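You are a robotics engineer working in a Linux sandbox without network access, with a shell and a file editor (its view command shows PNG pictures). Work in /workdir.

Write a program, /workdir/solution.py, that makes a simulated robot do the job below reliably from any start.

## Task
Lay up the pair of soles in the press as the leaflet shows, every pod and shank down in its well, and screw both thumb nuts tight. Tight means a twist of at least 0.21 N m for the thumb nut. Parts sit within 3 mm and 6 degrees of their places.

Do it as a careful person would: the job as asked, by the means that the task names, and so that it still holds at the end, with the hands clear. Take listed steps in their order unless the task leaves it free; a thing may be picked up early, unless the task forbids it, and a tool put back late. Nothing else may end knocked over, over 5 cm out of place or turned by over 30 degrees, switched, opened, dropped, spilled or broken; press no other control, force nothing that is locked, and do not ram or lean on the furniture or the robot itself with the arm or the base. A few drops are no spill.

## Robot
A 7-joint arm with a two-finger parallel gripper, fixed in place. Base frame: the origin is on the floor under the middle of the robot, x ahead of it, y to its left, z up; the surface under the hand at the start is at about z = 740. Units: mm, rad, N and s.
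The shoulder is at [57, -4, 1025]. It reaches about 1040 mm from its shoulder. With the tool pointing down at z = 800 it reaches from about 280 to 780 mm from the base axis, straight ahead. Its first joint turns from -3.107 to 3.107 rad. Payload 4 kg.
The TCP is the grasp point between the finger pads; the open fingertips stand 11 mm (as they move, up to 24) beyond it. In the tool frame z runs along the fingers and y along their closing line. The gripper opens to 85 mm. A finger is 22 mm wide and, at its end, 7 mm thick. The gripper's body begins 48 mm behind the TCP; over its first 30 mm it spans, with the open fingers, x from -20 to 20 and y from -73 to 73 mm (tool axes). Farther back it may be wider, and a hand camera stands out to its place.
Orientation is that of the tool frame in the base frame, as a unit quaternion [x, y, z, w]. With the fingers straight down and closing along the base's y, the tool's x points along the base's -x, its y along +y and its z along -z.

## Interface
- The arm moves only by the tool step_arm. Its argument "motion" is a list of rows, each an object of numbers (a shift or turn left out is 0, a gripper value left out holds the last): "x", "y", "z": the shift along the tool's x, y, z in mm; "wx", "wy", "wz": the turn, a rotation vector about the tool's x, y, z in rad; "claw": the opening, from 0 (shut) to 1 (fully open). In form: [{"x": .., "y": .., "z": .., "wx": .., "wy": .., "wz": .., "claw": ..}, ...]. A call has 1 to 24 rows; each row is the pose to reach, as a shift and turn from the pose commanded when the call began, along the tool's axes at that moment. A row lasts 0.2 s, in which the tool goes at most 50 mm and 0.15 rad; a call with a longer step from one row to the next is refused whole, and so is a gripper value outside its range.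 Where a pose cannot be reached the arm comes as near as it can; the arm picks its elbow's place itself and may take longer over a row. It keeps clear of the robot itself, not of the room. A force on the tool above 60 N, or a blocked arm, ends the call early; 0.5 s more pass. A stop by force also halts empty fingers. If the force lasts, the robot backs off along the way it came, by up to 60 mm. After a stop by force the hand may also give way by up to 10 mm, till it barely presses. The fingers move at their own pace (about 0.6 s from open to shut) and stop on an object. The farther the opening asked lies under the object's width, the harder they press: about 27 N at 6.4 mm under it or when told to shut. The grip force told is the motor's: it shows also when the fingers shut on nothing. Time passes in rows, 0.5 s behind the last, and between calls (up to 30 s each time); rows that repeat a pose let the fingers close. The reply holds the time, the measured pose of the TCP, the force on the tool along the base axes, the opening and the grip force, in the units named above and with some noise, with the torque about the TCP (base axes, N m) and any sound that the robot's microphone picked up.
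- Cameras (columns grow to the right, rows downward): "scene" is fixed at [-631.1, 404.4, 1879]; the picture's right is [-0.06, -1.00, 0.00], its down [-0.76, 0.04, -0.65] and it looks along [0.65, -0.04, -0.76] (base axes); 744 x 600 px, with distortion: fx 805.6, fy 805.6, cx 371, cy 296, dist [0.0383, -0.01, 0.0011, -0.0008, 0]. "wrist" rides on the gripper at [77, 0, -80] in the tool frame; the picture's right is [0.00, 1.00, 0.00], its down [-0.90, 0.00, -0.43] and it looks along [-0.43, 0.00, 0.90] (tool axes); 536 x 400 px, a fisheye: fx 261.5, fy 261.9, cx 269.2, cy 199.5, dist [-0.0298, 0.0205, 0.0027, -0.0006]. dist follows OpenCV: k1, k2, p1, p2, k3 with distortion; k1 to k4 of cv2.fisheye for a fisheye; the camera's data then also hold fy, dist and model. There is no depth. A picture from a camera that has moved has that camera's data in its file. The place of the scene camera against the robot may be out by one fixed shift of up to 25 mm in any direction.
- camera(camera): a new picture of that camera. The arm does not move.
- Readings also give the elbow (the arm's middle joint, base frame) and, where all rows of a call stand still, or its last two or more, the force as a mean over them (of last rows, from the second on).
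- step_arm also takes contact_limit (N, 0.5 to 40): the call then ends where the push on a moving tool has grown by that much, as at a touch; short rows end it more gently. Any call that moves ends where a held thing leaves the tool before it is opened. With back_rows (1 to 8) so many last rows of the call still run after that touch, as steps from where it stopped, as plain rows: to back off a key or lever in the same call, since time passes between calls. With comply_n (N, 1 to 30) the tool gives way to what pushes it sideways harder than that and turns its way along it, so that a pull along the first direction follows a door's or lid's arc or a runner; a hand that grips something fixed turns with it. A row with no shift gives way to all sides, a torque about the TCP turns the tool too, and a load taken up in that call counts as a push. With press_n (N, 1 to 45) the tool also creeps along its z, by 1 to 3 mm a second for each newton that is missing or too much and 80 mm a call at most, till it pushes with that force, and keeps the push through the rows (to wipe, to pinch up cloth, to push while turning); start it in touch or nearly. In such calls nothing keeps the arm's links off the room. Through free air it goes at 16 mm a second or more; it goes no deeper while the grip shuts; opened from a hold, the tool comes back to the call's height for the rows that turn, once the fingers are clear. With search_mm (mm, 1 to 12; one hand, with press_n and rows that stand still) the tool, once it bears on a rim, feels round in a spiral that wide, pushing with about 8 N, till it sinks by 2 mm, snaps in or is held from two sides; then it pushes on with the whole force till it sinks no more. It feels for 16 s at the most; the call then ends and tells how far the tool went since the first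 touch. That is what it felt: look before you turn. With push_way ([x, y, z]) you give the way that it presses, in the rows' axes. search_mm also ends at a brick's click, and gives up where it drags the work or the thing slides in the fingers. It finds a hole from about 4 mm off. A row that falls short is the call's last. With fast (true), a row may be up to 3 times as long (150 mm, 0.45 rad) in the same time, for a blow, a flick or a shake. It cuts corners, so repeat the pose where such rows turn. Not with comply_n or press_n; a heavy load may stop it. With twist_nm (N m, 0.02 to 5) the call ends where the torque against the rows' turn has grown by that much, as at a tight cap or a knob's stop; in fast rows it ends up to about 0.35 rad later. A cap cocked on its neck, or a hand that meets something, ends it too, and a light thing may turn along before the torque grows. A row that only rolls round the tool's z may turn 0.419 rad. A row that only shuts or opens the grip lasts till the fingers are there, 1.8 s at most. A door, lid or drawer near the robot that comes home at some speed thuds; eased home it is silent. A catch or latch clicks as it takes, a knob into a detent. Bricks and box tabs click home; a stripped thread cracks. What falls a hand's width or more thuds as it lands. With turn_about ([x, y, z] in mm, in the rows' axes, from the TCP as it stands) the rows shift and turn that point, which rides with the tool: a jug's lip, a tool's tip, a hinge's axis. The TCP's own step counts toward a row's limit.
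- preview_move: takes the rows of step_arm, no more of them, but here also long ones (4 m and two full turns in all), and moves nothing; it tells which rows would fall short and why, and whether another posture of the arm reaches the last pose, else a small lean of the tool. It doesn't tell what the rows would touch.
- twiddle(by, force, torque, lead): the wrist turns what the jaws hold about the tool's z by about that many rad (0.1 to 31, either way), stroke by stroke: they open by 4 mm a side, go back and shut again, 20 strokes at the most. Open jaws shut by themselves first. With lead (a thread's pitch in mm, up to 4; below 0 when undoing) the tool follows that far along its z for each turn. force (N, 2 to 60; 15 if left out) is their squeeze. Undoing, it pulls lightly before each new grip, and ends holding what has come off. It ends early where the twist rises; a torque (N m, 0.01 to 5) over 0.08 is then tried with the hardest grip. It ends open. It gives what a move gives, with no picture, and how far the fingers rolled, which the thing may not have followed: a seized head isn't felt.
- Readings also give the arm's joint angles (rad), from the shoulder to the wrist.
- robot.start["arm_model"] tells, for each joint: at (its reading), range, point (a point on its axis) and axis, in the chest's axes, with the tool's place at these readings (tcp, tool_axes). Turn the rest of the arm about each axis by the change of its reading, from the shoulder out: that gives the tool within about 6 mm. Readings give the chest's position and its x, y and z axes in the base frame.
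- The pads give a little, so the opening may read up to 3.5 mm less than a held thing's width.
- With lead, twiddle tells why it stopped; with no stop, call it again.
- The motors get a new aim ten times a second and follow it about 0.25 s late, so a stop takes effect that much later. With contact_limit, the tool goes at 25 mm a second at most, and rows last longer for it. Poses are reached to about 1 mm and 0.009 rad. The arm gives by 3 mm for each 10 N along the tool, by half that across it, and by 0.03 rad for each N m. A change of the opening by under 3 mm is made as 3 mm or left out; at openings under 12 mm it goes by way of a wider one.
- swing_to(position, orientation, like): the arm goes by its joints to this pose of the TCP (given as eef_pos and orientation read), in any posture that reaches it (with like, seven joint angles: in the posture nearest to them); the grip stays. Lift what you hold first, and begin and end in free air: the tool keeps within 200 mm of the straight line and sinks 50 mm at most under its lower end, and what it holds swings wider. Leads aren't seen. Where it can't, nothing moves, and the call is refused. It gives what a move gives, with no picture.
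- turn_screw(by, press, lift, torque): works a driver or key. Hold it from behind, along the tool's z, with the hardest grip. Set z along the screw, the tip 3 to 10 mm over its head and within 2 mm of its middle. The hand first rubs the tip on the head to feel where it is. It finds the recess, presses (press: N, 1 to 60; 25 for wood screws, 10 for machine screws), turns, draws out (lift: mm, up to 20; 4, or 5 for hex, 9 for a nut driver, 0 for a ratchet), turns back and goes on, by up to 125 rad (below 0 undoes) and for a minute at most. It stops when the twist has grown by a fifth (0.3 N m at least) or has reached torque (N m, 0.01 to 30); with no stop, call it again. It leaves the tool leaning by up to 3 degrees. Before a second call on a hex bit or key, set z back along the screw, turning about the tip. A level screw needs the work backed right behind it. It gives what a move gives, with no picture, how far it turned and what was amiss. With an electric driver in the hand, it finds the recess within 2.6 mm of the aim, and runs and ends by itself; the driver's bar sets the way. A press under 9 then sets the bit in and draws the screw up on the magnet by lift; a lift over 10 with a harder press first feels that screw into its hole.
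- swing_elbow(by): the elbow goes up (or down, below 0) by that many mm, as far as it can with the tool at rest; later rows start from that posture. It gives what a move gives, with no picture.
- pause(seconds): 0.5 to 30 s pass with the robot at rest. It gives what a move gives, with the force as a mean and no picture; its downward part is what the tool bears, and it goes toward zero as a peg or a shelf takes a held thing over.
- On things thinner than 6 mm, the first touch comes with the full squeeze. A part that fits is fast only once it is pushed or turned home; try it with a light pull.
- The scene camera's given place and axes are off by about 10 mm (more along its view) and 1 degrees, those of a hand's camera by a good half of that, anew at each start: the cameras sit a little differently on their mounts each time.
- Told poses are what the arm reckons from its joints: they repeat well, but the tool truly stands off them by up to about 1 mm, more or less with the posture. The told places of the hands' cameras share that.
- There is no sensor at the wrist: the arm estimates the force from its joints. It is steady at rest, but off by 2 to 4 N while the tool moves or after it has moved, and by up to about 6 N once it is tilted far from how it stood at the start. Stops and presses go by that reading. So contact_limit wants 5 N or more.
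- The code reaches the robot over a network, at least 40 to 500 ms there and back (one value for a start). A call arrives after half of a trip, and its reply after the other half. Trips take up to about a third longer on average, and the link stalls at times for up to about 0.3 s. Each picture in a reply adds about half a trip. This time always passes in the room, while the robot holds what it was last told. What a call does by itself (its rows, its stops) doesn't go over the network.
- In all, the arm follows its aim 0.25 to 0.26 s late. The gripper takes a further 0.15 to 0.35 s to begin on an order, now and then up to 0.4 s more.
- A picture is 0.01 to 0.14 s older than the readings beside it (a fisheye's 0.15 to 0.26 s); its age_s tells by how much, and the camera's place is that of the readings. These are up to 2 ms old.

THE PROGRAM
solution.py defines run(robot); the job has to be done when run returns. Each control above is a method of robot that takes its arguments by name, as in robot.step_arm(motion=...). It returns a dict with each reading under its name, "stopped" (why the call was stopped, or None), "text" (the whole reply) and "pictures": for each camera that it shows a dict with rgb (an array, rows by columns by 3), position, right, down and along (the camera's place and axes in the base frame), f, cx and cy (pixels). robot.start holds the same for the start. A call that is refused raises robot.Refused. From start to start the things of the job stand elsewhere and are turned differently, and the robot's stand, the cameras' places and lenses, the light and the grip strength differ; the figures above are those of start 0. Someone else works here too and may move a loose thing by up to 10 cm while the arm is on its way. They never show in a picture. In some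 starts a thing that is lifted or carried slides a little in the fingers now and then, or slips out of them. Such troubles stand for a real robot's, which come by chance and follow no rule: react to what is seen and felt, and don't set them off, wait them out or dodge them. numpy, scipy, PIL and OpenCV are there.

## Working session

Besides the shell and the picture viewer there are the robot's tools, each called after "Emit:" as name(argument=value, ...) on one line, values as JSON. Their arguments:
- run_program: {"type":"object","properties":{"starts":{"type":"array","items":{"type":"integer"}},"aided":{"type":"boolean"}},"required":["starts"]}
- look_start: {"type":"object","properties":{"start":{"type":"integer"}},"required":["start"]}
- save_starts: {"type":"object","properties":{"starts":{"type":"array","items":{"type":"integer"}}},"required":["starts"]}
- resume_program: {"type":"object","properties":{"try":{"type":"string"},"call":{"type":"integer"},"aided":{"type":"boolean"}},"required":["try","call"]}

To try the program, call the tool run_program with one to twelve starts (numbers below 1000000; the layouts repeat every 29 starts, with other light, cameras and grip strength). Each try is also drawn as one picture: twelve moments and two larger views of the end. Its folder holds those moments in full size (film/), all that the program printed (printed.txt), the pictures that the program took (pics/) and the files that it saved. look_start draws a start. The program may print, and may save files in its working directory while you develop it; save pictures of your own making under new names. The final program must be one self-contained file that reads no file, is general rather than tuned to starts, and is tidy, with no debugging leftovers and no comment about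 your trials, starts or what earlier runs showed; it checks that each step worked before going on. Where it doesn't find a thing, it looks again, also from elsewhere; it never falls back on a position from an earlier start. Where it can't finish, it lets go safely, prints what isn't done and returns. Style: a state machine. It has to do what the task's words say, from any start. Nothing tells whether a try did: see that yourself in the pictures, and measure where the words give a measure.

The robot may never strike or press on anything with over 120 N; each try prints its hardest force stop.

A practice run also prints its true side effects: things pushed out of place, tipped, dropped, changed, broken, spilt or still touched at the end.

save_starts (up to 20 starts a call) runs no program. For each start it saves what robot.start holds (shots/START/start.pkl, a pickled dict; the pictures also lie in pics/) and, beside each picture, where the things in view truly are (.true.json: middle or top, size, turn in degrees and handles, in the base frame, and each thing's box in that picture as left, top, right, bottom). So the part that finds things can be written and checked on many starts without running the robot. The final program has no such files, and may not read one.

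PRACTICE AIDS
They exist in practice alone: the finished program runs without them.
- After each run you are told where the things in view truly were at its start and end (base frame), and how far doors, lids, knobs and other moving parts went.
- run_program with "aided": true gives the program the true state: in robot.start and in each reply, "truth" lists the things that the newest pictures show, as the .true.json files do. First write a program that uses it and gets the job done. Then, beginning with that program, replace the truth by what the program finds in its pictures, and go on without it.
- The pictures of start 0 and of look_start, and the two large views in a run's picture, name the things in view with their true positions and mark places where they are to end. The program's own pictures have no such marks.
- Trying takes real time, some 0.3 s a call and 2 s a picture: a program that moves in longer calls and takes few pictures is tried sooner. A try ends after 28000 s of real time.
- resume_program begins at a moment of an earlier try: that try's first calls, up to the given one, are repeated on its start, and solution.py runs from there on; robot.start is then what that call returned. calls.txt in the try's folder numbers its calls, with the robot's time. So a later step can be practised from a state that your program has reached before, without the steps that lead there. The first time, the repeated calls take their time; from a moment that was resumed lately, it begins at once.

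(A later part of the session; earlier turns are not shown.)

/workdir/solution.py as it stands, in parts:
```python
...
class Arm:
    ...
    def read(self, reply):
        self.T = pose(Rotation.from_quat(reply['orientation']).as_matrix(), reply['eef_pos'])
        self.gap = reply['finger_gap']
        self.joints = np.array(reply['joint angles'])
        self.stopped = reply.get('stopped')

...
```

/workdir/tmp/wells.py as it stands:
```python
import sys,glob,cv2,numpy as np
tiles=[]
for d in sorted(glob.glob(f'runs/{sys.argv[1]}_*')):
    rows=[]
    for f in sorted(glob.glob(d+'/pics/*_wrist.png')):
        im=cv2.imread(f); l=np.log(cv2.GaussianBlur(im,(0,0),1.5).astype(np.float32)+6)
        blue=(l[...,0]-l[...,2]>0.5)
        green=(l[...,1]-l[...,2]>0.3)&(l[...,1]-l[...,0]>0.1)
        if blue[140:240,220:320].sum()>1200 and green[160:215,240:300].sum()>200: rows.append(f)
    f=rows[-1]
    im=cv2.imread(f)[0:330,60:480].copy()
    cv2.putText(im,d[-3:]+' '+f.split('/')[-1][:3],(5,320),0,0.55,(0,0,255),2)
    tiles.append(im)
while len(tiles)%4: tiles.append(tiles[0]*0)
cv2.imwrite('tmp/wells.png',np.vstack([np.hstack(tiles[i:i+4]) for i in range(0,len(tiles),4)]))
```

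View /workdir/tmp/wells051.png

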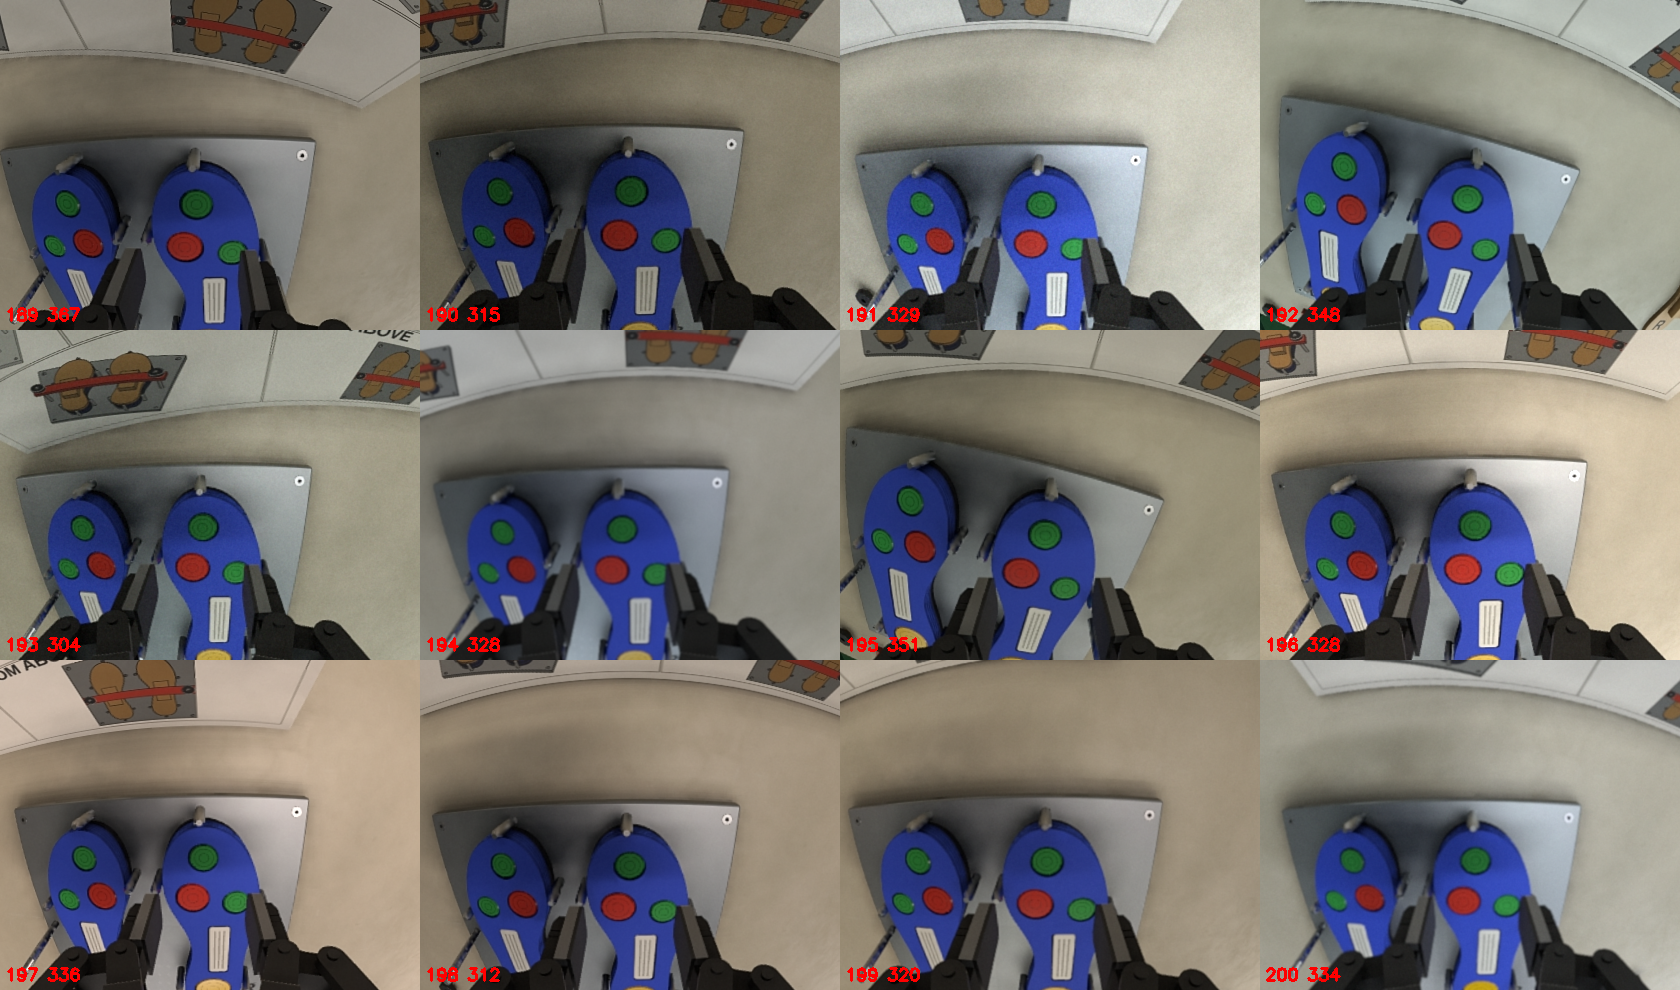

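Emit:
run_program(starts=[201,202,203,204,205,206,207,208,209,210,211,212], aided=false)

```text
start 201: the program ran to its end; ended at 1166 s after 421 calls; force stops 0; side effects: none; picture: runs/052_start201/film.png
truly, at the start (base frame, mm): left outsole middle [645.0, 306.0, 744.0], turned -94.0 degrees; left midsole middle [771.0, -232.0, 748.0], turned -105.0 degrees; left press board middle [682.0, 520.0, 752.0], turned -89.0 degrees; yellow heel pod middle [478.0, 336.0, 745.0], turned -55.0 degrees; red ball pod middle [440.0, 548.0, 745.0], turned -92.0 degrees; green small pod middle [548.0, 640.0, 745.0], turned -127.0 degrees; green small pod middle [710.0, 620.0, 745.0], turned 122.0 degrees; white arch shank middle [450.0, 466.0, 745.0], turned -73.0 degrees; right outsole middle [688.0, -105.0, 744.0], turned -91.0 degrees; right midsole middle [660.0, 414.0, 748.0], turned -89.0 degrees; right press board middle [650.0, -403.0, 752.0], turned 84.0 degrees; yellow heel pod middle [513.0, -303.0, 745.0], turned -116.0 degrees; red ball pod middle [429.0, -217.0, 745.0], turned 66.0 degrees; green small pod middle [468.0, -101.0, 745.0], turned 46.0 degrees; green small pod middle [433.0, -33.0, 745.0], turned 168.0 degrees; white arch shank middle [457.0, -383.0, 745.0], turned 178.0 degrees
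truly, at the end (base frame, mm): left outsole middle [654.0, 151.0, 756.0], turned -90.0 degrees; left midsole middle [653.0, 151.0, 768.0], turned -90.0 degrees; left press board middle [654.0, 150.0, 789.0], turned -90.0 degrees; right outsole middle [653.0, 41.0, 756.0], turned -90.0 degrees; right midsole middle [653.0, 41.0, 768.0], turned -90.0 degrees; right press board middle [654.0, 40.0, 789.0], turned -90.0 degrees; red clamp bar middle [645.0, 95.0, 807.0], turned -90.0 degrees; thumb nut middle [646.0, 214.0, 819.0], turned 29.0 degrees; thumb nut middle [646.0, -24.0, 819.0], turned 128.0 degrees; leaflet middle [897.0, 181.0, 873.0], turned -91.0 degrees
Setback with the outsole (right): the part is not under the hand.
Setback with the press board (left): the arm fell short.
Done: the soles are laid up and both nuts are tight.

start 202: the program ran to its end; ended at 1222 s after 420 calls; force stops 0; side effects: none; picture: runs/052_start202/film.png
truly, at the start (base frame, mm): left outsole middle [606.0, 311.0, 744.0], turned -86.0 degrees; left midsole middle [654.0, -220.0, 748.0], turned -90.0 degrees; left press board middle [699.0, 512.0, 752.0], turned -89.0 degrees; yellow heel pod middle [503.0, 514.0, 745.0], turned 155.0 degrees; red ball pod middle [445.0, 480.0, 745.0], turned -12.0 degrees; green small pod middle [697.0, 599.0, 745.0], turned -135.0 degrees; green small pod middle [537.0, 647.0, 745.0], turned -38.0 degrees; white arch shank middle [457.0, 405.0, 745.0], turned -57.0 degrees; right outsole middle [639.0, -110.0, 744.0], turned -97.0 degrees; right midsole middle [660.0, 414.0, 748.0], turned -89.0 degrees; right press board middle [692.0, -376.0, 752.0], turned -121.0 degrees; yellow heel pod middle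 [452.0, -172.0, 745.0], turned -112.0 degrees; red ball pod middle [495.0, -113.0, 745.0], turned 86.0 degrees; green small pod middle [494.0, -236.0, 745.0], turned 151.0 degrees; green small pod middle [544.0, -338.0, 745.0], turned 23.0 degrees; white arch shank middle [479.0, -363.0, 745.0], turned 6.0 degrees
truly, at the end (base frame, mm): left outsole middle [654.0, 150.0, 756.0], turned -90.0 degrees; left midsole middle [653.0, 151.0, 768.0], turned -90.0 degrees; left press board middle [655.0, 150.0, 789.0], turned -90.0 degrees; right outsole middle [655.0, 41.0, 756.0], turned -90.0 degrees; right midsole middle [655.0, 41.0, 768.0], turned -90.0 degrees; right press board middle [654.0, 40.0, 789.0], turned -90.0 degrees; red clamp bar middle [645.0, 94.0, 807.0], turned -90.0 degrees; thumb nut middle [646.0, 214.0, 819.0], turned 93.0 degrees; thumb nut middle [646.0, -24.0, 819.0], turned 85.0 degrees; leaflet middle [922.0, -24.0, 873.0], turned -100.0 degrees
Setback with the bar: the fingers did not shut on the part as planned.
Done: the soles are laid up and both nuts are tight.

start 203: the program ran to its end; ended at 1120 s after 387 calls; force stops 0; side effects: none; picture: runs/052_start203/film.png
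truly, at the start (base frame, mm): left outsole middle [288.0, 581.0, 744.0], turned -45.0 degrees; left midsole middle [662.0, 229.0, 748.0], turned -45.0 degrees; left press board middle [141.0, 810.0, 752.0], turned -40.0 degrees; yellow heel pod middle [34.0, 524.0, 745.0], turned -134.0 degrees; red ball pod middle [131.0, 456.0, 745.0], turned 34.0 degrees; green small pod middle [-90.0, 656.0, 745.0], turned 18.0 degrees; green small pod middle [7.0, 583.0, 745.0], turned -65.0 degrees; white arch shank middle [41.0, 631.0, 745.0], turned -162.0 degrees; right outsole middle [599.0, 312.0, 744.0], turned -47.0 degrees; right midsole middle [240.0, 705.0, 748.0], turned -60.0 degrees; right press board middle [776.0, 159.0, 752.0], turned -35.0 degrees; yellow heel pod middle [425.0, 153.0, 745.0], turned 96.0 degrees; red ball pod middle [579.0, 37.0, 745.0], turned -38.0 degrees; green small pod middle [489.0, 132.0, 745.0], turned 27.0 degrees; green small pod middle [508.0, 88.0, 745.0], turned -53.0 degrees; white arch shank middle [729.0, -28.0, 745.0], turned -9.0 degrees
truly, at the end (base frame, mm): left outsole middle [391.0, 463.0, 756.0], turned -45.0 degrees; left midsole middle [392.0, 464.0, 768.0], turned -45.0 degrees; left press board middle [392.0, 463.0, 789.0], turned -45.0 degrees; right outsole middle [469.0, 385.0, 756.0], turned -45.0 degrees; right midsole middle [469.0, 385.0, 768.0], turned -45.0 degrees; right press board middle [469.0, 384.0, 789.0], turned -45.0 degrees; red clamp bar middle [425.0, 417.0, 807.0], turned -45.0 degrees; thumb nut middle [341.0, 502.0, 819.0], turned -4.0 degrees; thumb nut middle [509.0, 334.0, 819.0], turned -154.0 degrees; leaflet middle [702.0, 545.0, 873.0], turned -44.0 degrees
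Done: the soles are laid up and both nuts are tight.

start 204: the program ran to its end; ended at 1242 s after 395 calls; force stops 0; side effects: none; picture: runs/052_start204/film.png
truly, at the start (base frame, mm): left outsole middle [293.0, 565.0, 744.0], turned -43.0 degrees; left midsole middle [660.0, 202.0, 748.0], turned -46.0 degrees; left press board middle [68.0, 756.0, 752.0], turned -162.0 degrees; yellow heel pod middle [117.0, 460.0, 745.0], turned -50.0 degrees; red ball pod middle [123.0, 390.0, 745.0], turned 39.0 degrees; green small pod middle [58.0, 482.0, 745.0], turned 93.0 degrees; green small pod middle [4.0, 518.0, 745.0], turned 111.0 degrees; white arch shank middle [85.0, 522.0, 745.0], turned 47.0 degrees; right outsole middle [581.0, 287.0, 744.0], turned -54.0 degrees; right midsole middle [213.0, 637.0, 748.0], turned -44.0 degrees; right press board middle [755.0, 52.0, 752.0], turned -148.0 degrees; yellow heel pod middle [476.0, 132.0, 745.0], turned 126.0 degrees; red ball pod middle [597.0, 62.0, 745.0], turned 142.0 degrees; green small pod middle [694.0, -76.0, 745.0], turned 93.0 degrees; green small pod middle [533.0, 50.0, 745.0], turned -110.0 degrees; white arch shank middle [598.0, -38.0, 745.0], turned -51.0 degrees
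truly, at the end (base frame, mm): left outsole middle [392.0, 462.0, 756.0], turned -45.0 degrees; left midsole middle [392.0, 463.0, 768.0], turned -45.0 degrees; left press board middle [391.0, 463.0, 789.0], turned -45.0 degrees; right outsole middle [469.0, 385.0, 756.0], turned -45.0 degrees; right midsole middle [470.0, 385.0, 768.0], turned -45.0 degrees; right press board middle [469.0, 385.0, 789.0], turned -45.0 degrees; red clamp bar middle [426.0, 418.0, 807.0], turned 135.0 degrees; thumb nut middle [341.0, 502.0, 819.0], turned 122.0 degrees; thumb nut middle [509.0, 334.0, 819.0], turned 89.0 degrees; leaflet middle [635.0, 607.0, 873.0], turned -48.0 degrees
Setback with the red ball pod (right): the part is not under the hand.
Setback with the press board (left): stopped in row 10: the held thing left the tool; the commanded pose is now the measured one.
Done: the soles are laid up and both nuts are tight.

start 205: the program ran to its end; ended at 1162 s after 418 calls; force stops 0; side effects: none; picture: runs/052_start205/film.png
truly, at the start (base frame, mm): left outsole middle [325.0, 533.0, 744.0], turned -43.0 degrees; left midsole middle [727.0, 184.0, 748.0], turned -45.0 degrees; left press board middle [136.0, 748.0, 752.0], turned 112.0 degrees; yellow heel pod middle [160.0, 422.0, 745.0], turned -75.0 degrees; red ball pod middle [101.0, 461.0, 745.0], turned -56.0 degrees; green small pod middle [23.0, 542.0, 745.0], turned 157.0 degrees; green small pod middle [41.0, 599.0, 745.0], turned -3.0 degrees; white arch shank middle [114.0, 538.0, 745.0], turned 136.0 degrees; right outsole middle [616.0, 247.0, 744.0], turned -47.0 degrees; right midsole middle [237.0, 637.0, 748.0], turned 127.0 degrees; right press board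 middle [880.0, 126.0, 752.0], turned 100.0 degrees; yellow heel pod middle [500.0, 91.0, 745.0], turned -79.0 degrees; red ball pod middle [757.0, -82.0, 745.0], turned 104.0 degrees; green small pod middle [492.0, 171.0, 745.0], turned -12.0 degrees; green small pod middle [610.0, -56.0, 745.0], turned 58.0 degrees; white arch shank middle [534.0, 42.0, 745.0], turned -53.0 degrees
truly, at the end (base frame, mm): left outsole middle [427.0, 428.0, 756.0], turned -45.0 degrees; left midsole middle [426.0, 427.0, 768.0], turned -45.0 degrees; left press board middle [427.0, 428.0, 789.0], turned -45.0 degrees; right outsole middle [505.0, 350.0, 756.0], turned -44.0 degrees; right midsole middle [505.0, 349.0, 768.0], turned -45.0 degrees; right press board middle [504.0, 350.0, 789.0], turned -45.0 degrees; red clamp bar middle [461.0, 383.0, 807.0], turned -45.0 degrees; thumb nut middle [376.0, 467.0, 819.0], turned -78.0 degrees; thumb nut middle [544.0, 299.0, 819.0], turned 104.0 degrees; leaflet middle [625.0, 574.0, 873.0], turned -44.0 degrees
Setback with the yellow heel pod (right): the part is not under the hand.
Done: the soles are laid up and both nuts are tight.

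start 206: the program ran to its end; ended at 1319 s after 410 calls; force stops 0; side effects: none; picture: runs/052_start206/film.png
truly, at the start (base frame, mm): left outsole middle [545.0, 213.0, 744.0], turned -89.0 degrees; left midsole middle [695.0, -312.0, 748.0], turned 91.0 degrees; left press board middle [604.0, 421.0, 752.0], turned -90.0 degrees; yellow heel pod middle [420.0, 320.0, 745.0], turned 5.0 degrees; red ball pod middle [480.0, 537.0, 745.0], turned -132.0 degrees; green small pod middle [437.0, 389.0, 745.0], turned 86.0 degrees; green small pod middle [386.0, 223.0, 745.0], turned -160.0 degrees; white arch shank middle [580.0, 506.0, 745.0], turned 112.0 degrees; right outsole middle [610.0, -211.0, 744.0], turned -92.0 degrees; right midsole middle [665.0, 318.0, 748.0], turned -85.0 degrees; right press board middle [784.0, -490.0, 752.0], turned 149.0 degrees; yellow heel pod middle [479.0, -499.0, 745.0], turned -62.0 degrees; red ball pod middle [594.0, -395.0, 745.0], turned -64.0 degrees; green small pod middle [471.0, -245.0, 745.0], turned 92.0 degrees; green small pod middle [444.0, -145.0, 745.0], turned -116.0 degrees; white arch shank middle [647.0, -457.0, 745.0], turned -36.0 degrees
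truly, at the end (base frame, mm): left outsole middle [605.0, 50.0, 756.0], turned -90.0 degrees; left midsole middle [605.0, 51.0, 768.0], turned -90.0 degrees; left press board middle [605.0, 51.0, 789.0], turned -90.0 degrees; right outsole middle [605.0, -60.0, 756.0], turned -90.0 degrees; right midsole middle [605.0, -60.0, 768.0], turned -90.0 degrees; right press board middle [605.0, -61.0, 789.0], turned -90.0 degrees; red clamp bar middle [596.0, -6.0, 807.0], turned -90.0 degrees; thumb nut middle [596.0, 114.0, 819.0], turned 16.0 degrees; thumb nut middle [596.0, -124.0, 819.0], turned -116.0 degrees; leaflet middle [872.0, 17.0, 873.0], turned -101.0 degrees
Done: the soles are laid up and both nuts are tight.

start 207: the program ran to its end; ended at 1285 s after 454 calls; force stops 0; side effects: none; picture: runs/052_start207/film.png
truly, at the start (base frame, mm): left outsole middle [498.0, 346.0, 744.0], turned -87.0 degrees; left midsole middle [616.0, -203.0, 748.0], turned -74.0 degrees; left press board middle [598.0, 634.0, 752.0], turned 68.0 degrees; yellow heel pod middle [383.0, 656.0, 745.0], turned -171.0 degrees; red ball pod middle [429.0, 590.0, 745.0], turned 19.0 degrees; green small pod middle [321.0, 145.0, 745.0], turned -93.0 degrees; green small pod middle [345.0, 349.0, 745.0], turned -87.0 degrees; white arch shank middle [367.0, 494.0, 745.0], turned -3.0 degrees; right outsole middle [556.0, -69.0, 744.0], turned -89.0 degrees; right midsole middle [504.0, 482.0, 748.0], turned -96.0 degrees; right press board middle [516.0, -397.0, 752.0], turned 136.0 degrees; yellow heel pod middle [342.0, -108.0, 745.0], turned -79.0 degrees; red ball pod middle [349.0, -314.0, 745.0], turned 73.0 degrees; green small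 pod middle [416.0, 36.0, 745.0], turned -73.0 degrees; green small pod middle [409.0, -253.0, 745.0], turned -89.0 degrees; white arch shank middle [392.0, -181.0, 745.0], turned -63.0 degrees
truly, at the end (base frame, mm): left outsole middle [554.0, 200.0, 756.0], turned -90.0 degrees; left midsole middle [553.0, 200.0, 768.0], turned -90.0 degrees; left press board middle [555.0, 201.0, 789.0], turned -90.0 degrees; right outsole middle [554.0, 91.0, 756.0], turned -90.0 degrees; right midsole middle [553.0, 90.0, 768.0], turned -90.0 degrees; right press board middle [555.0, 89.0, 789.0], turned -90.0 degrees; red clamp bar middle [546.0, 146.0, 807.0], turned -90.0 degrees; thumb nut middle [546.0, 26.0, 819.0], turned -139.0 degrees; thumb nut middle [546.0, 264.0, 819.0], turned -29.0 degrees; leaflet middle [830.0, 118.0, 873.0], turned -92.0 degrees
Setback with the yellow heel pod (left): the part is not under the hand.
Setback with the bar: stopped in row 6: the held thing left the tool; the commanded pose is now the measured one.
Setback with the bar: the part does not go in.
Setback with the bar: the part has tipped in the fingers.
Done: the soles are laid up and both nuts are tight.

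start 208: the program ran to its end; ended at 1188 s after 433 calls; force stops 0; side effects: none; picture: runs/052_start208/film.png
truly, at the start (base frame, mm): left outsole middle [546.0, 363.0, 744.0], turned -90.0 degrees; left midsole middle [556.0, -179.0, 748.0], turned -90.0 degrees; left press board middle [641.0, 642.0, 752.0], turned -1.0 degrees; yellow heel pod middle [373.0, 326.0, 745.0], turned 96.0 degrees; red ball pod middle [490.0, 536.0, 745.0], turned 0.0 degrees; green small pod middle [321.0, 519.0, 745.0], turned -79.0 degrees; green small pod middle [389.0, 691.0, 745.0], turned -137.0 degrees; white arch shank middle [443.0, 595.0, 745.0], turned -21.0 degrees; right outsole middle [562.0, -64.0, 744.0], turned -88.0 degrees; right midsole middle [587.0, 462.0, 748.0], turned -89.0 degrees; right press board middle [680.0, -286.0, 752.0], turned -84.0 degrees; yellow heel pod middle [363.0, -275.0, 745.0], turned 35.0 degrees; red ball pod middle [505.0, -365.0, 745.0], turned -132.0 degrees; green small pod middle [398.0, -111.0, 745.0], turned -151.0 degrees; green small pod middle [388.0, -389.0, 745.0], turned 138.0 degrees; white arch shank middle [364.0, -158.0, 745.0], turned 79.0 degrees
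truly, at the end (base frame, mm): left outsole middle [554.0, 201.0, 756.0], turned -90.0 degrees; left midsole middle [553.0, 201.0, 768.0], turned -90.0 degrees; left press board middle [554.0, 201.0, 789.0], turned -90.0 degrees; right outsole middle [554.0, 91.0, 756.0], turned -90.0 degrees; right midsole middle [555.0, 91.0, 768.0], turned -90.0 degrees; right press board middle [554.0, 91.0, 789.0], turned -90.0 degrees; red clamp bar middle [546.0, 145.0, 807.0], turned -90.0 degrees; thumb nut middle [546.0, 264.0, 819.0], turned -109.0 degrees; thumb nut middle [546.0, 26.0, 819.0], turned 74.0 degrees; leaflet middle [868.0, 131.0, 873.0], turned -93.0 degrees
Setback with the midsole (left): the part is not under the hand.
Setback with the bar: the fingers did not shut on the part as planned.
Done: the soles are laid up and both nuts are tight.

start 209: the program ran to its end; ended at 1163 s after 410 calls; force stops 0; side effects: none; picture: runs/052_start209/film.png
truly, at the start (base frame, mm): left outsole middle [606.0, 264.0, 744.0], turned -109.0 degrees; left midsole middle [510.0, -274.0, 748.0], turned -91.0 degrees; left press board middle [485.0, 562.0, 752.0], turned 60.0 degrees; yellow heel pod middle [399.0, 261.0, 745.0], turned -155.0 degrees; red ball pod middle [354.0, 329.0, 745.0], turned 58.0 degrees; green small pod middle [273.0, 264.0, 745.0], turned -57.0 degrees; green small pod middle [292.0, 412.0, 745.0], turned -173.0 degrees; white arch shank middle [318.0, 565.0, 745.0], turned -153.0 degrees; right outsole middle [489.0, -157.0, 744.0], turned -93.0 degrees; right midsole middle [428.0, 412.0, 748.0], turned 88.0 degrees; right press board middle [412.0, -438.0, 752.0], turned 179.0 degrees; yellow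 heel pod middle [312.0, -518.0, 745.0], turned 164.0 degrees; red ball pod middle [619.0, -388.0, 745.0], turned -47.0 degrees; green small pod middle [519.0, -359.0, 745.0], turned 44.0 degrees; green small pod middle [304.0, -405.0, 745.0], turned -165.0 degrees; white arch shank middle [303.0, -265.0, 745.0], turned -171.0 degrees
truly, at the end (base frame, mm): left outsole middle [503.0, 101.0, 756.0], turned -90.0 degrees; left midsole middle [503.0, 101.0, 768.0], turned -90.0 degrees; left press board middle [504.0, 100.0, 789.0], turned -90.0 degrees; right outsole middle [503.0, -9.0, 756.0], turned -90.0 degrees; right midsole middle [503.0, -10.0, 768.0], turned -90.0 degrees; right press board middle [505.0, -11.0, 789.0], turned -90.0 degrees; red clamp bar middle [495.0, 44.0, 807.0], turned 90.0 degrees; thumb nut middle [496.0, 164.0, 819.0], turned -63.0 degrees; thumb nut middle [496.0, -74.0, 819.0], turned -101.0 degrees; leaflet middle [776.0, -58.0, 873.0], turned -94.0 degrees
Setback with the outsole (left): the part is not under the hand.
Setback with the outsole (left): stopped in row 13: the held thing left the tool; the commanded pose is now the measured one.
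Done: the soles are laid up and both nuts are tight.

start 210: the program ran to its end; ended at 1162 s after 407 calls; force stops 0; side effects: none; picture: runs/052_start210/film.png
truly, at the start (base frame, mm): left outsole middle [610.0, 301.0, 744.0], turned -88.0 degrees; left midsole middle [652.0, -211.0, 748.0], turned -90.0 degrees; left press board middle [669.0, 580.0, 752.0], turned 133.0 degrees; yellow heel pod middle [502.0, 500.0, 745.0], turned -72.0 degrees; red ball pod middle [422.0, 600.0, 745.0], turned 84.0 degrees; green small pod middle [417.0, 440.0, 745.0], turned 135.0 degrees; green small pod middle [395.0, 533.0, 745.0], turned 33.0 degrees; white arch shank middle [464.0, 410.0, 745.0], turned 175.0 degrees; right outsole middle [643.0, -115.0, 744.0], turned -89.0 degrees; right midsole middle [615.0, 410.0, 748.0], turned -87.0 degrees; right press board middle [569.0, -323.0, 752.0], turned -89.0 degrees; yellow heel pod middle [468.0, -151.0, 745.0], turned -18.0 degrees; red ball pod middle [406.0, -220.0, 745.0], turned -12.0 degrees; green small pod middle [492.0, -205.0, 745.0], turned 60.0 degrees; green small pod middle [420.0, -87.0, 745.0], turned 178.0 degrees; white arch shank middle [653.0, -422.0, 745.0], turned -39.0 degrees
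truly, at the end (base frame, mm): left outsole middle [605.0, 150.0, 756.0], turned -90.0 degrees; left midsole middle [605.0, 151.0, 768.0], turned -90.0 degrees; left press board middle [605.0, 151.0, 789.0], turned -90.0 degrees; right outsole middle [605.0, 40.0, 756.0], turned -89.0 degrees; right midsole middle [605.0, 40.0, 768.0], turned -90.0 degrees; right press board middle [604.0, 40.0, 789.0], turned -90.0 degrees; red clamp bar middle [595.0, 94.0, 807.0], turned 90.0 degrees; thumb nut middle [596.0, -24.0, 819.0], turned 133.0 degrees; thumb nut middle [596.0, 214.0, 819.0], turned -12.0 degrees; leaflet middle [912.0, 110.0, 873.0], turned -86.0 degrees
Done: the soles are laid up and both nuts are tight.

start 211: the program ran to its end; ended at 1261 s after 426 calls; force stops 0; side effects: none; picture: runs/052_start211/film.png
truly, at the start (base frame, mm): left outsole middle [288.0, 563.0, 744.0], turned -43.0 degrees; left midsole middle [675.0, 202.0, 748.0], turned -44.0 degrees; left press board middle [54.0, 708.0, 752.0], turned 92.0 degrees; yellow heel pod middle [85.0, 539.0, 745.0], turned -54.0 degrees; red ball pod middle [149.0, 419.0, 745.0], turned 173.0 degrees; green small pod middle [100.0, 439.0, 745.0], turned -38.0 degrees; green small pod middle [188.0, 455.0, 745.0], turned 162.0 degrees; white arch shank middle [-15.0, 570.0, 745.0], turned -140.0 degrees; right outsole middle [540.0, 251.0, 744.0], turned -58.0 degrees; right midsole middle [325.0, 828.0, 748.0], turned -108.0 degrees; right press board middle [742.0, 117.0, 752.0], turned -46.0 degrees; yellow heel pod middle [546.0, 71.0, 745.0], turned -150.0 degrees; red ball pod middle [844.0, 29.0, 745.0], turned 120.0 degrees; green small pod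 middle [710.0, -27.0, 745.0], turned -48.0 degrees; green small pod middle [416.0, 121.0, 745.0], turned 103.0 degrees; white arch shank middle [761.0, 17.0, 745.0], turned 91.0 degrees
truly, at the end (base frame, mm): left outsole middle [392.0, 464.0, 756.0], turned -45.0 degrees; left midsole middle [392.0, 464.0, 768.0], turned -45.0 degrees; left press board middle [391.0, 463.0, 789.0], turned -45.0 degrees; right outsole middle [470.0, 386.0, 756.0], turned -45.0 degrees; right midsole middle [469.0, 386.0, 768.0], turned -45.0 degrees; right press board middle [469.0, 385.0, 789.0], turned -45.0 degrees; red clamp bar middle [426.0, 417.0, 807.0], turned -45.0 degrees; thumb nut middle [341.0, 502.0, 819.0], turned 103.0 degrees; thumb nut middle [509.0, 334.0, 819.0], turned -50.0 degrees; leaflet middle [696.0, 504.0, 873.0], turned -44.0 degrees
Done: the soles are laid up and both nuts are tight.

start 212: the program ran to its end; ended at 1250 s after 421 calls; force stops 0; side effects: none; picture: runs/052_start212/film.png
truly, at the start (base frame, mm): left outsole middle [388.0, 615.0, 744.0], turned 139.0 degrees; left midsole middle [720.0, 217.0, 748.0], turned -43.0 degrees; left press board middle [154.0, 790.0, 752.0], turned -161.0 degrees; yellow heel pod middle [168.0, 564.0, 745.0], turned -78.0 degrees; red ball pod middle [277.0, 506.0, 745.0], turned 19.0 degrees; green small pod middle [103.0, 639.0, 745.0], turned -92.0 degrees; green small pod middle [211.0, 462.0, 745.0], turned -82.0 degrees; white arch shank middle [82.0, 543.0, 745.0], turned 62.0 degrees; right outsole middle [655.0, 294.0, 744.0], turned -43.0 degrees; right midsole middle [306.0, 687.0, 748.0], turned -40.0 degrees; right press board middle [957.0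, 208.0, 752.0], turned 103.0 degrees; yellow heel pod middle [508.0, 93.0, 745.0], turned -158.0 degrees; red ball pod middle [770.0, -29.0, 745.0], turned -47.0 degrees; green small pod middle [479.0, 250.0, 745.0], turned 43.0 degrees; green small pod middle [658.0, 47.0, 745.0], turned -79.0 degrees; white arch shank middle [730.0, 33.0, 745.0], turned -113.0 degrees
truly, at the end (base frame, mm): left outsole middle [462.0, 462.0, 756.0], turned -45.0 degrees; left midsole middle [462.0, 463.0, 768.0], turned -45.0 degrees; left press board middle [462.0, 463.0, 789.0], turned -45.0 degrees; right outsole middle [540.0, 385.0, 756.0], turned -45.0 degrees; right midsole middle [539.0, 385.0, 768.0], turned -45.0 degrees; right press board middle [540.0, 385.0, 789.0], turned -45.0 degrees; red clamp bar middle [495.0, 418.0, 807.0], turned -45.0 degrees; thumb nut middle [412.0, 502.0, 819.0], turned -140.0 degrees; thumb nut middle [580.0, 334.0, 819.0], turned -81.0 degrees; leaflet middle [773.0, 580.0, 873.0], turned -39.0 degrees
Done: the soles are laid up and both nuts are tight.
```

```bash
cd /workdir; python tmp/wells.py 052; cmp solution.py runs/052_start212/solution.py && cmp solution.py runs/051_start189/solution.py && echo same; grep -l "left the tool" runs/05[12]_*/printed.txt | wc -l; grep -c "^Done" runs/05[12]_*/printed.txt | grep -c ':1'; grep -n -i -E "#DEV|open\(|np\.load|pickle|truth|trial|start [0-9]" solution.py; grep -n "#" solution.py; python - <<'E'
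import ast,re
s=open('solution.py').read(); t=ast.parse(s)
names=[n.name for n in ast.walk(t) if isinstance(n,(ast.FunctionDef,ast.ClassDef))]+[x.id for n in t.body if isinstance(n,ast.Assign) for tg in n.targets for x in ast.walk(tg) if isinstance(x,ast.Name)]
print('unused:',[n for n in set(names) if len(re.findall(r'\b'+n+r'\b',s))<2])
E
```

```text
same
10
24
20:# ---------------------------------------------------------------- geometry
105:# ---------------------------------------------------------------- the press and its parts
284:# ---------------------------------------------------------------- vision
737:# ---------------------------------------------------------------- the arm
947:# ---------------------------------------------------------------- planning
1207:# ---------------------------------------------------------------- the job
1243:    # seeing
1304:    # places
1329:    # moving
1377:    # states: getting to know the bench
1430:    # states: fetching a part
1505:    # states: putting it into the press
1600:    # states: the nuts
1633:    # states: when something went wrong, and the end
unused: ['__str__']
```

View /workdir/tmp/wells.png

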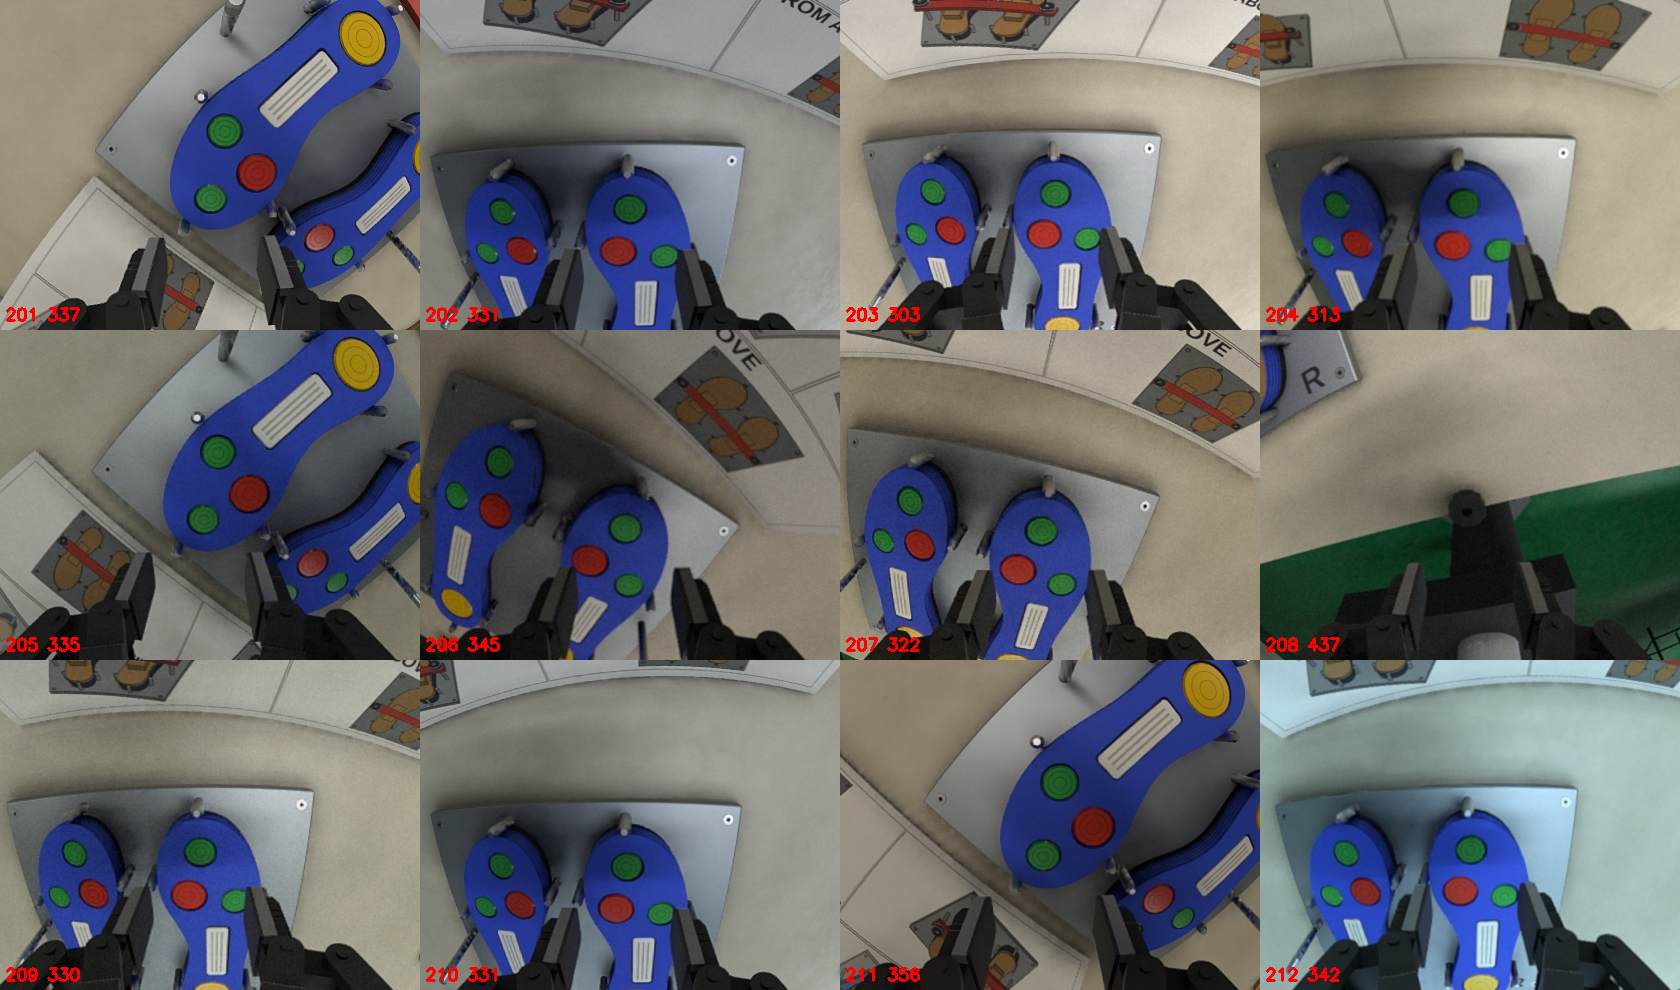

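View /workdir/runs/052_start207/film.png

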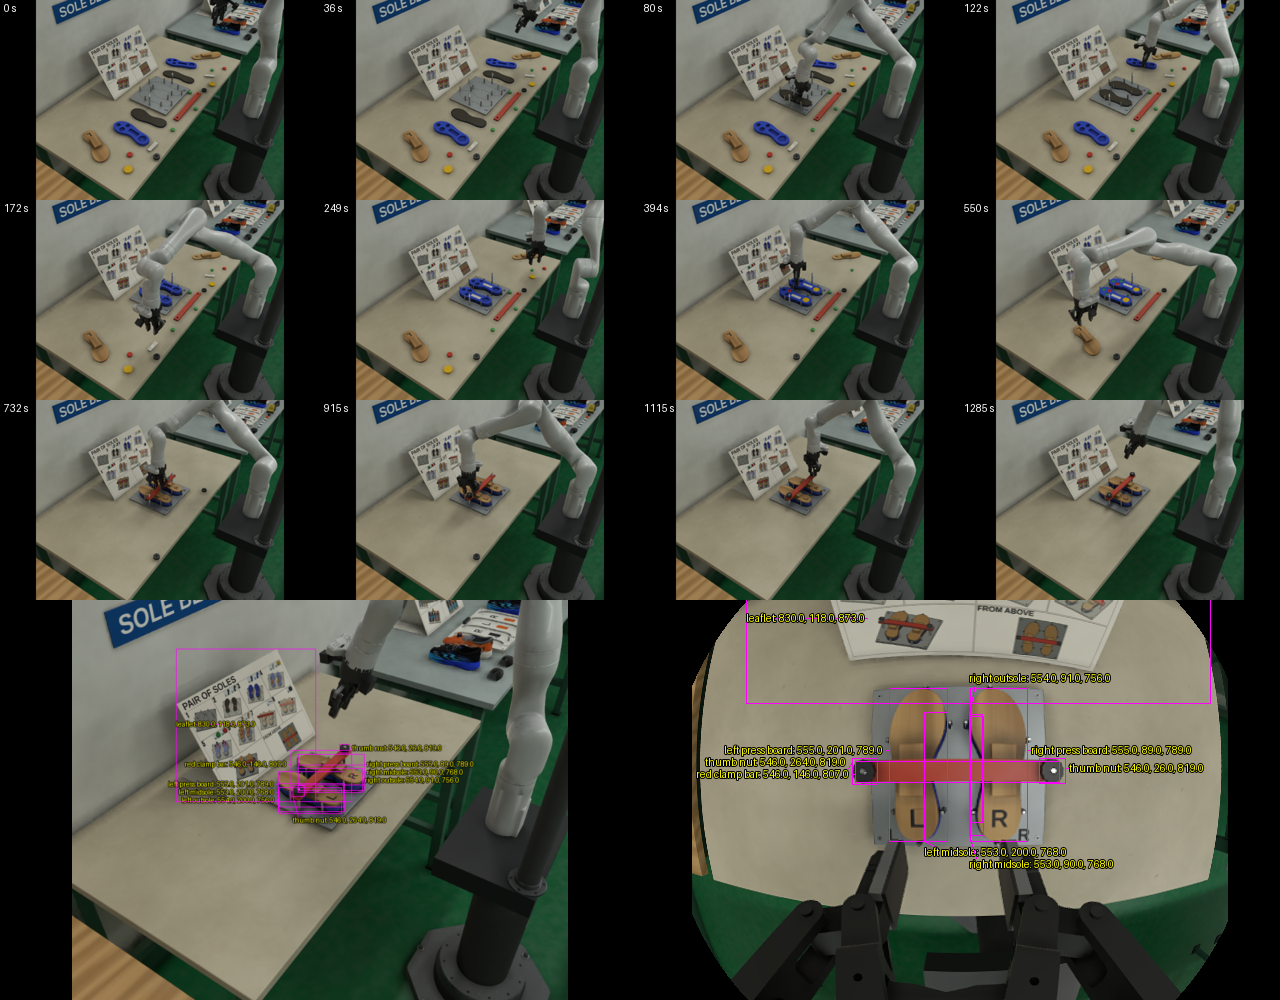

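```bash
cd /workdir; python - <<'E'
import glob,cv2,numpy as np
rows=[]
for f in sorted(glob.glob('runs/052_start208/pics/*_wrist.png')):
    im=cv2.imread(f); l=np.log(cv2.GaussianBlur(im,(0,0),1.5).astype(np.float32)+6)
    blue=(l[...,0]-l[...,2]>0.8); green=(l[...,1]-l[...,2]>0.3)&(l[...,1]-l[...,0]>0.1)
    if blue[140:240,220:320].sum()>1200 and green[160:215,240:300].sum()>200: rows.append(f)
print(rows[-3:]); cv2.imwrite('tmp/a.png',np.hstack([cv2.imread(f) for f in rows[-3:]]))
E
```

```text
['runs/052_start208/pics/292_wrist.png', 'runs/052_start208/pics/310_wrist.png', 'runs/052_start208/pics/342_wrist.png']
```

View /workdir/tmp/a.png

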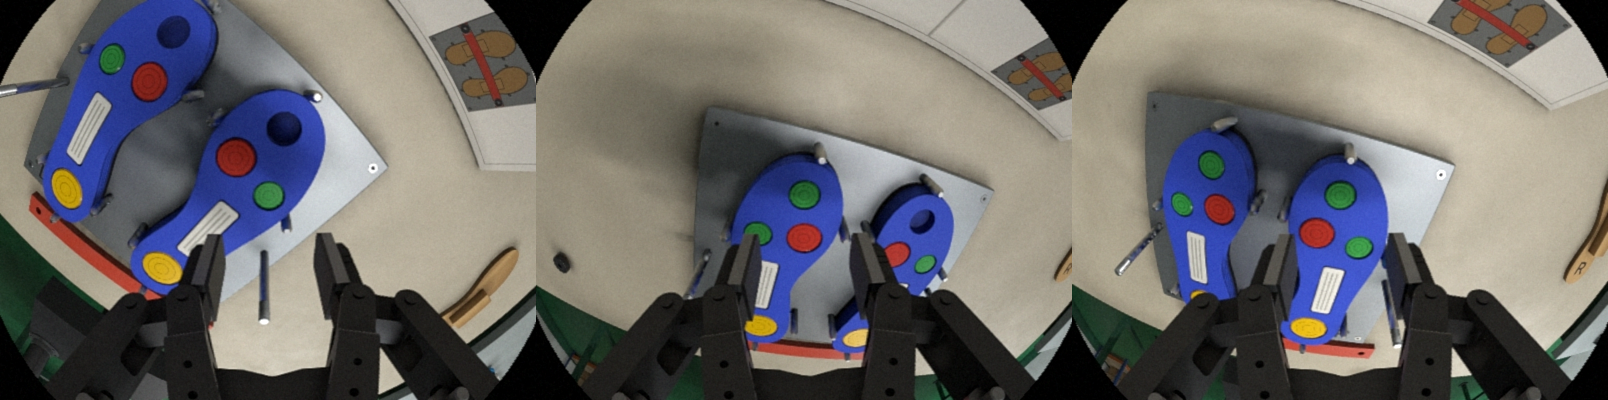

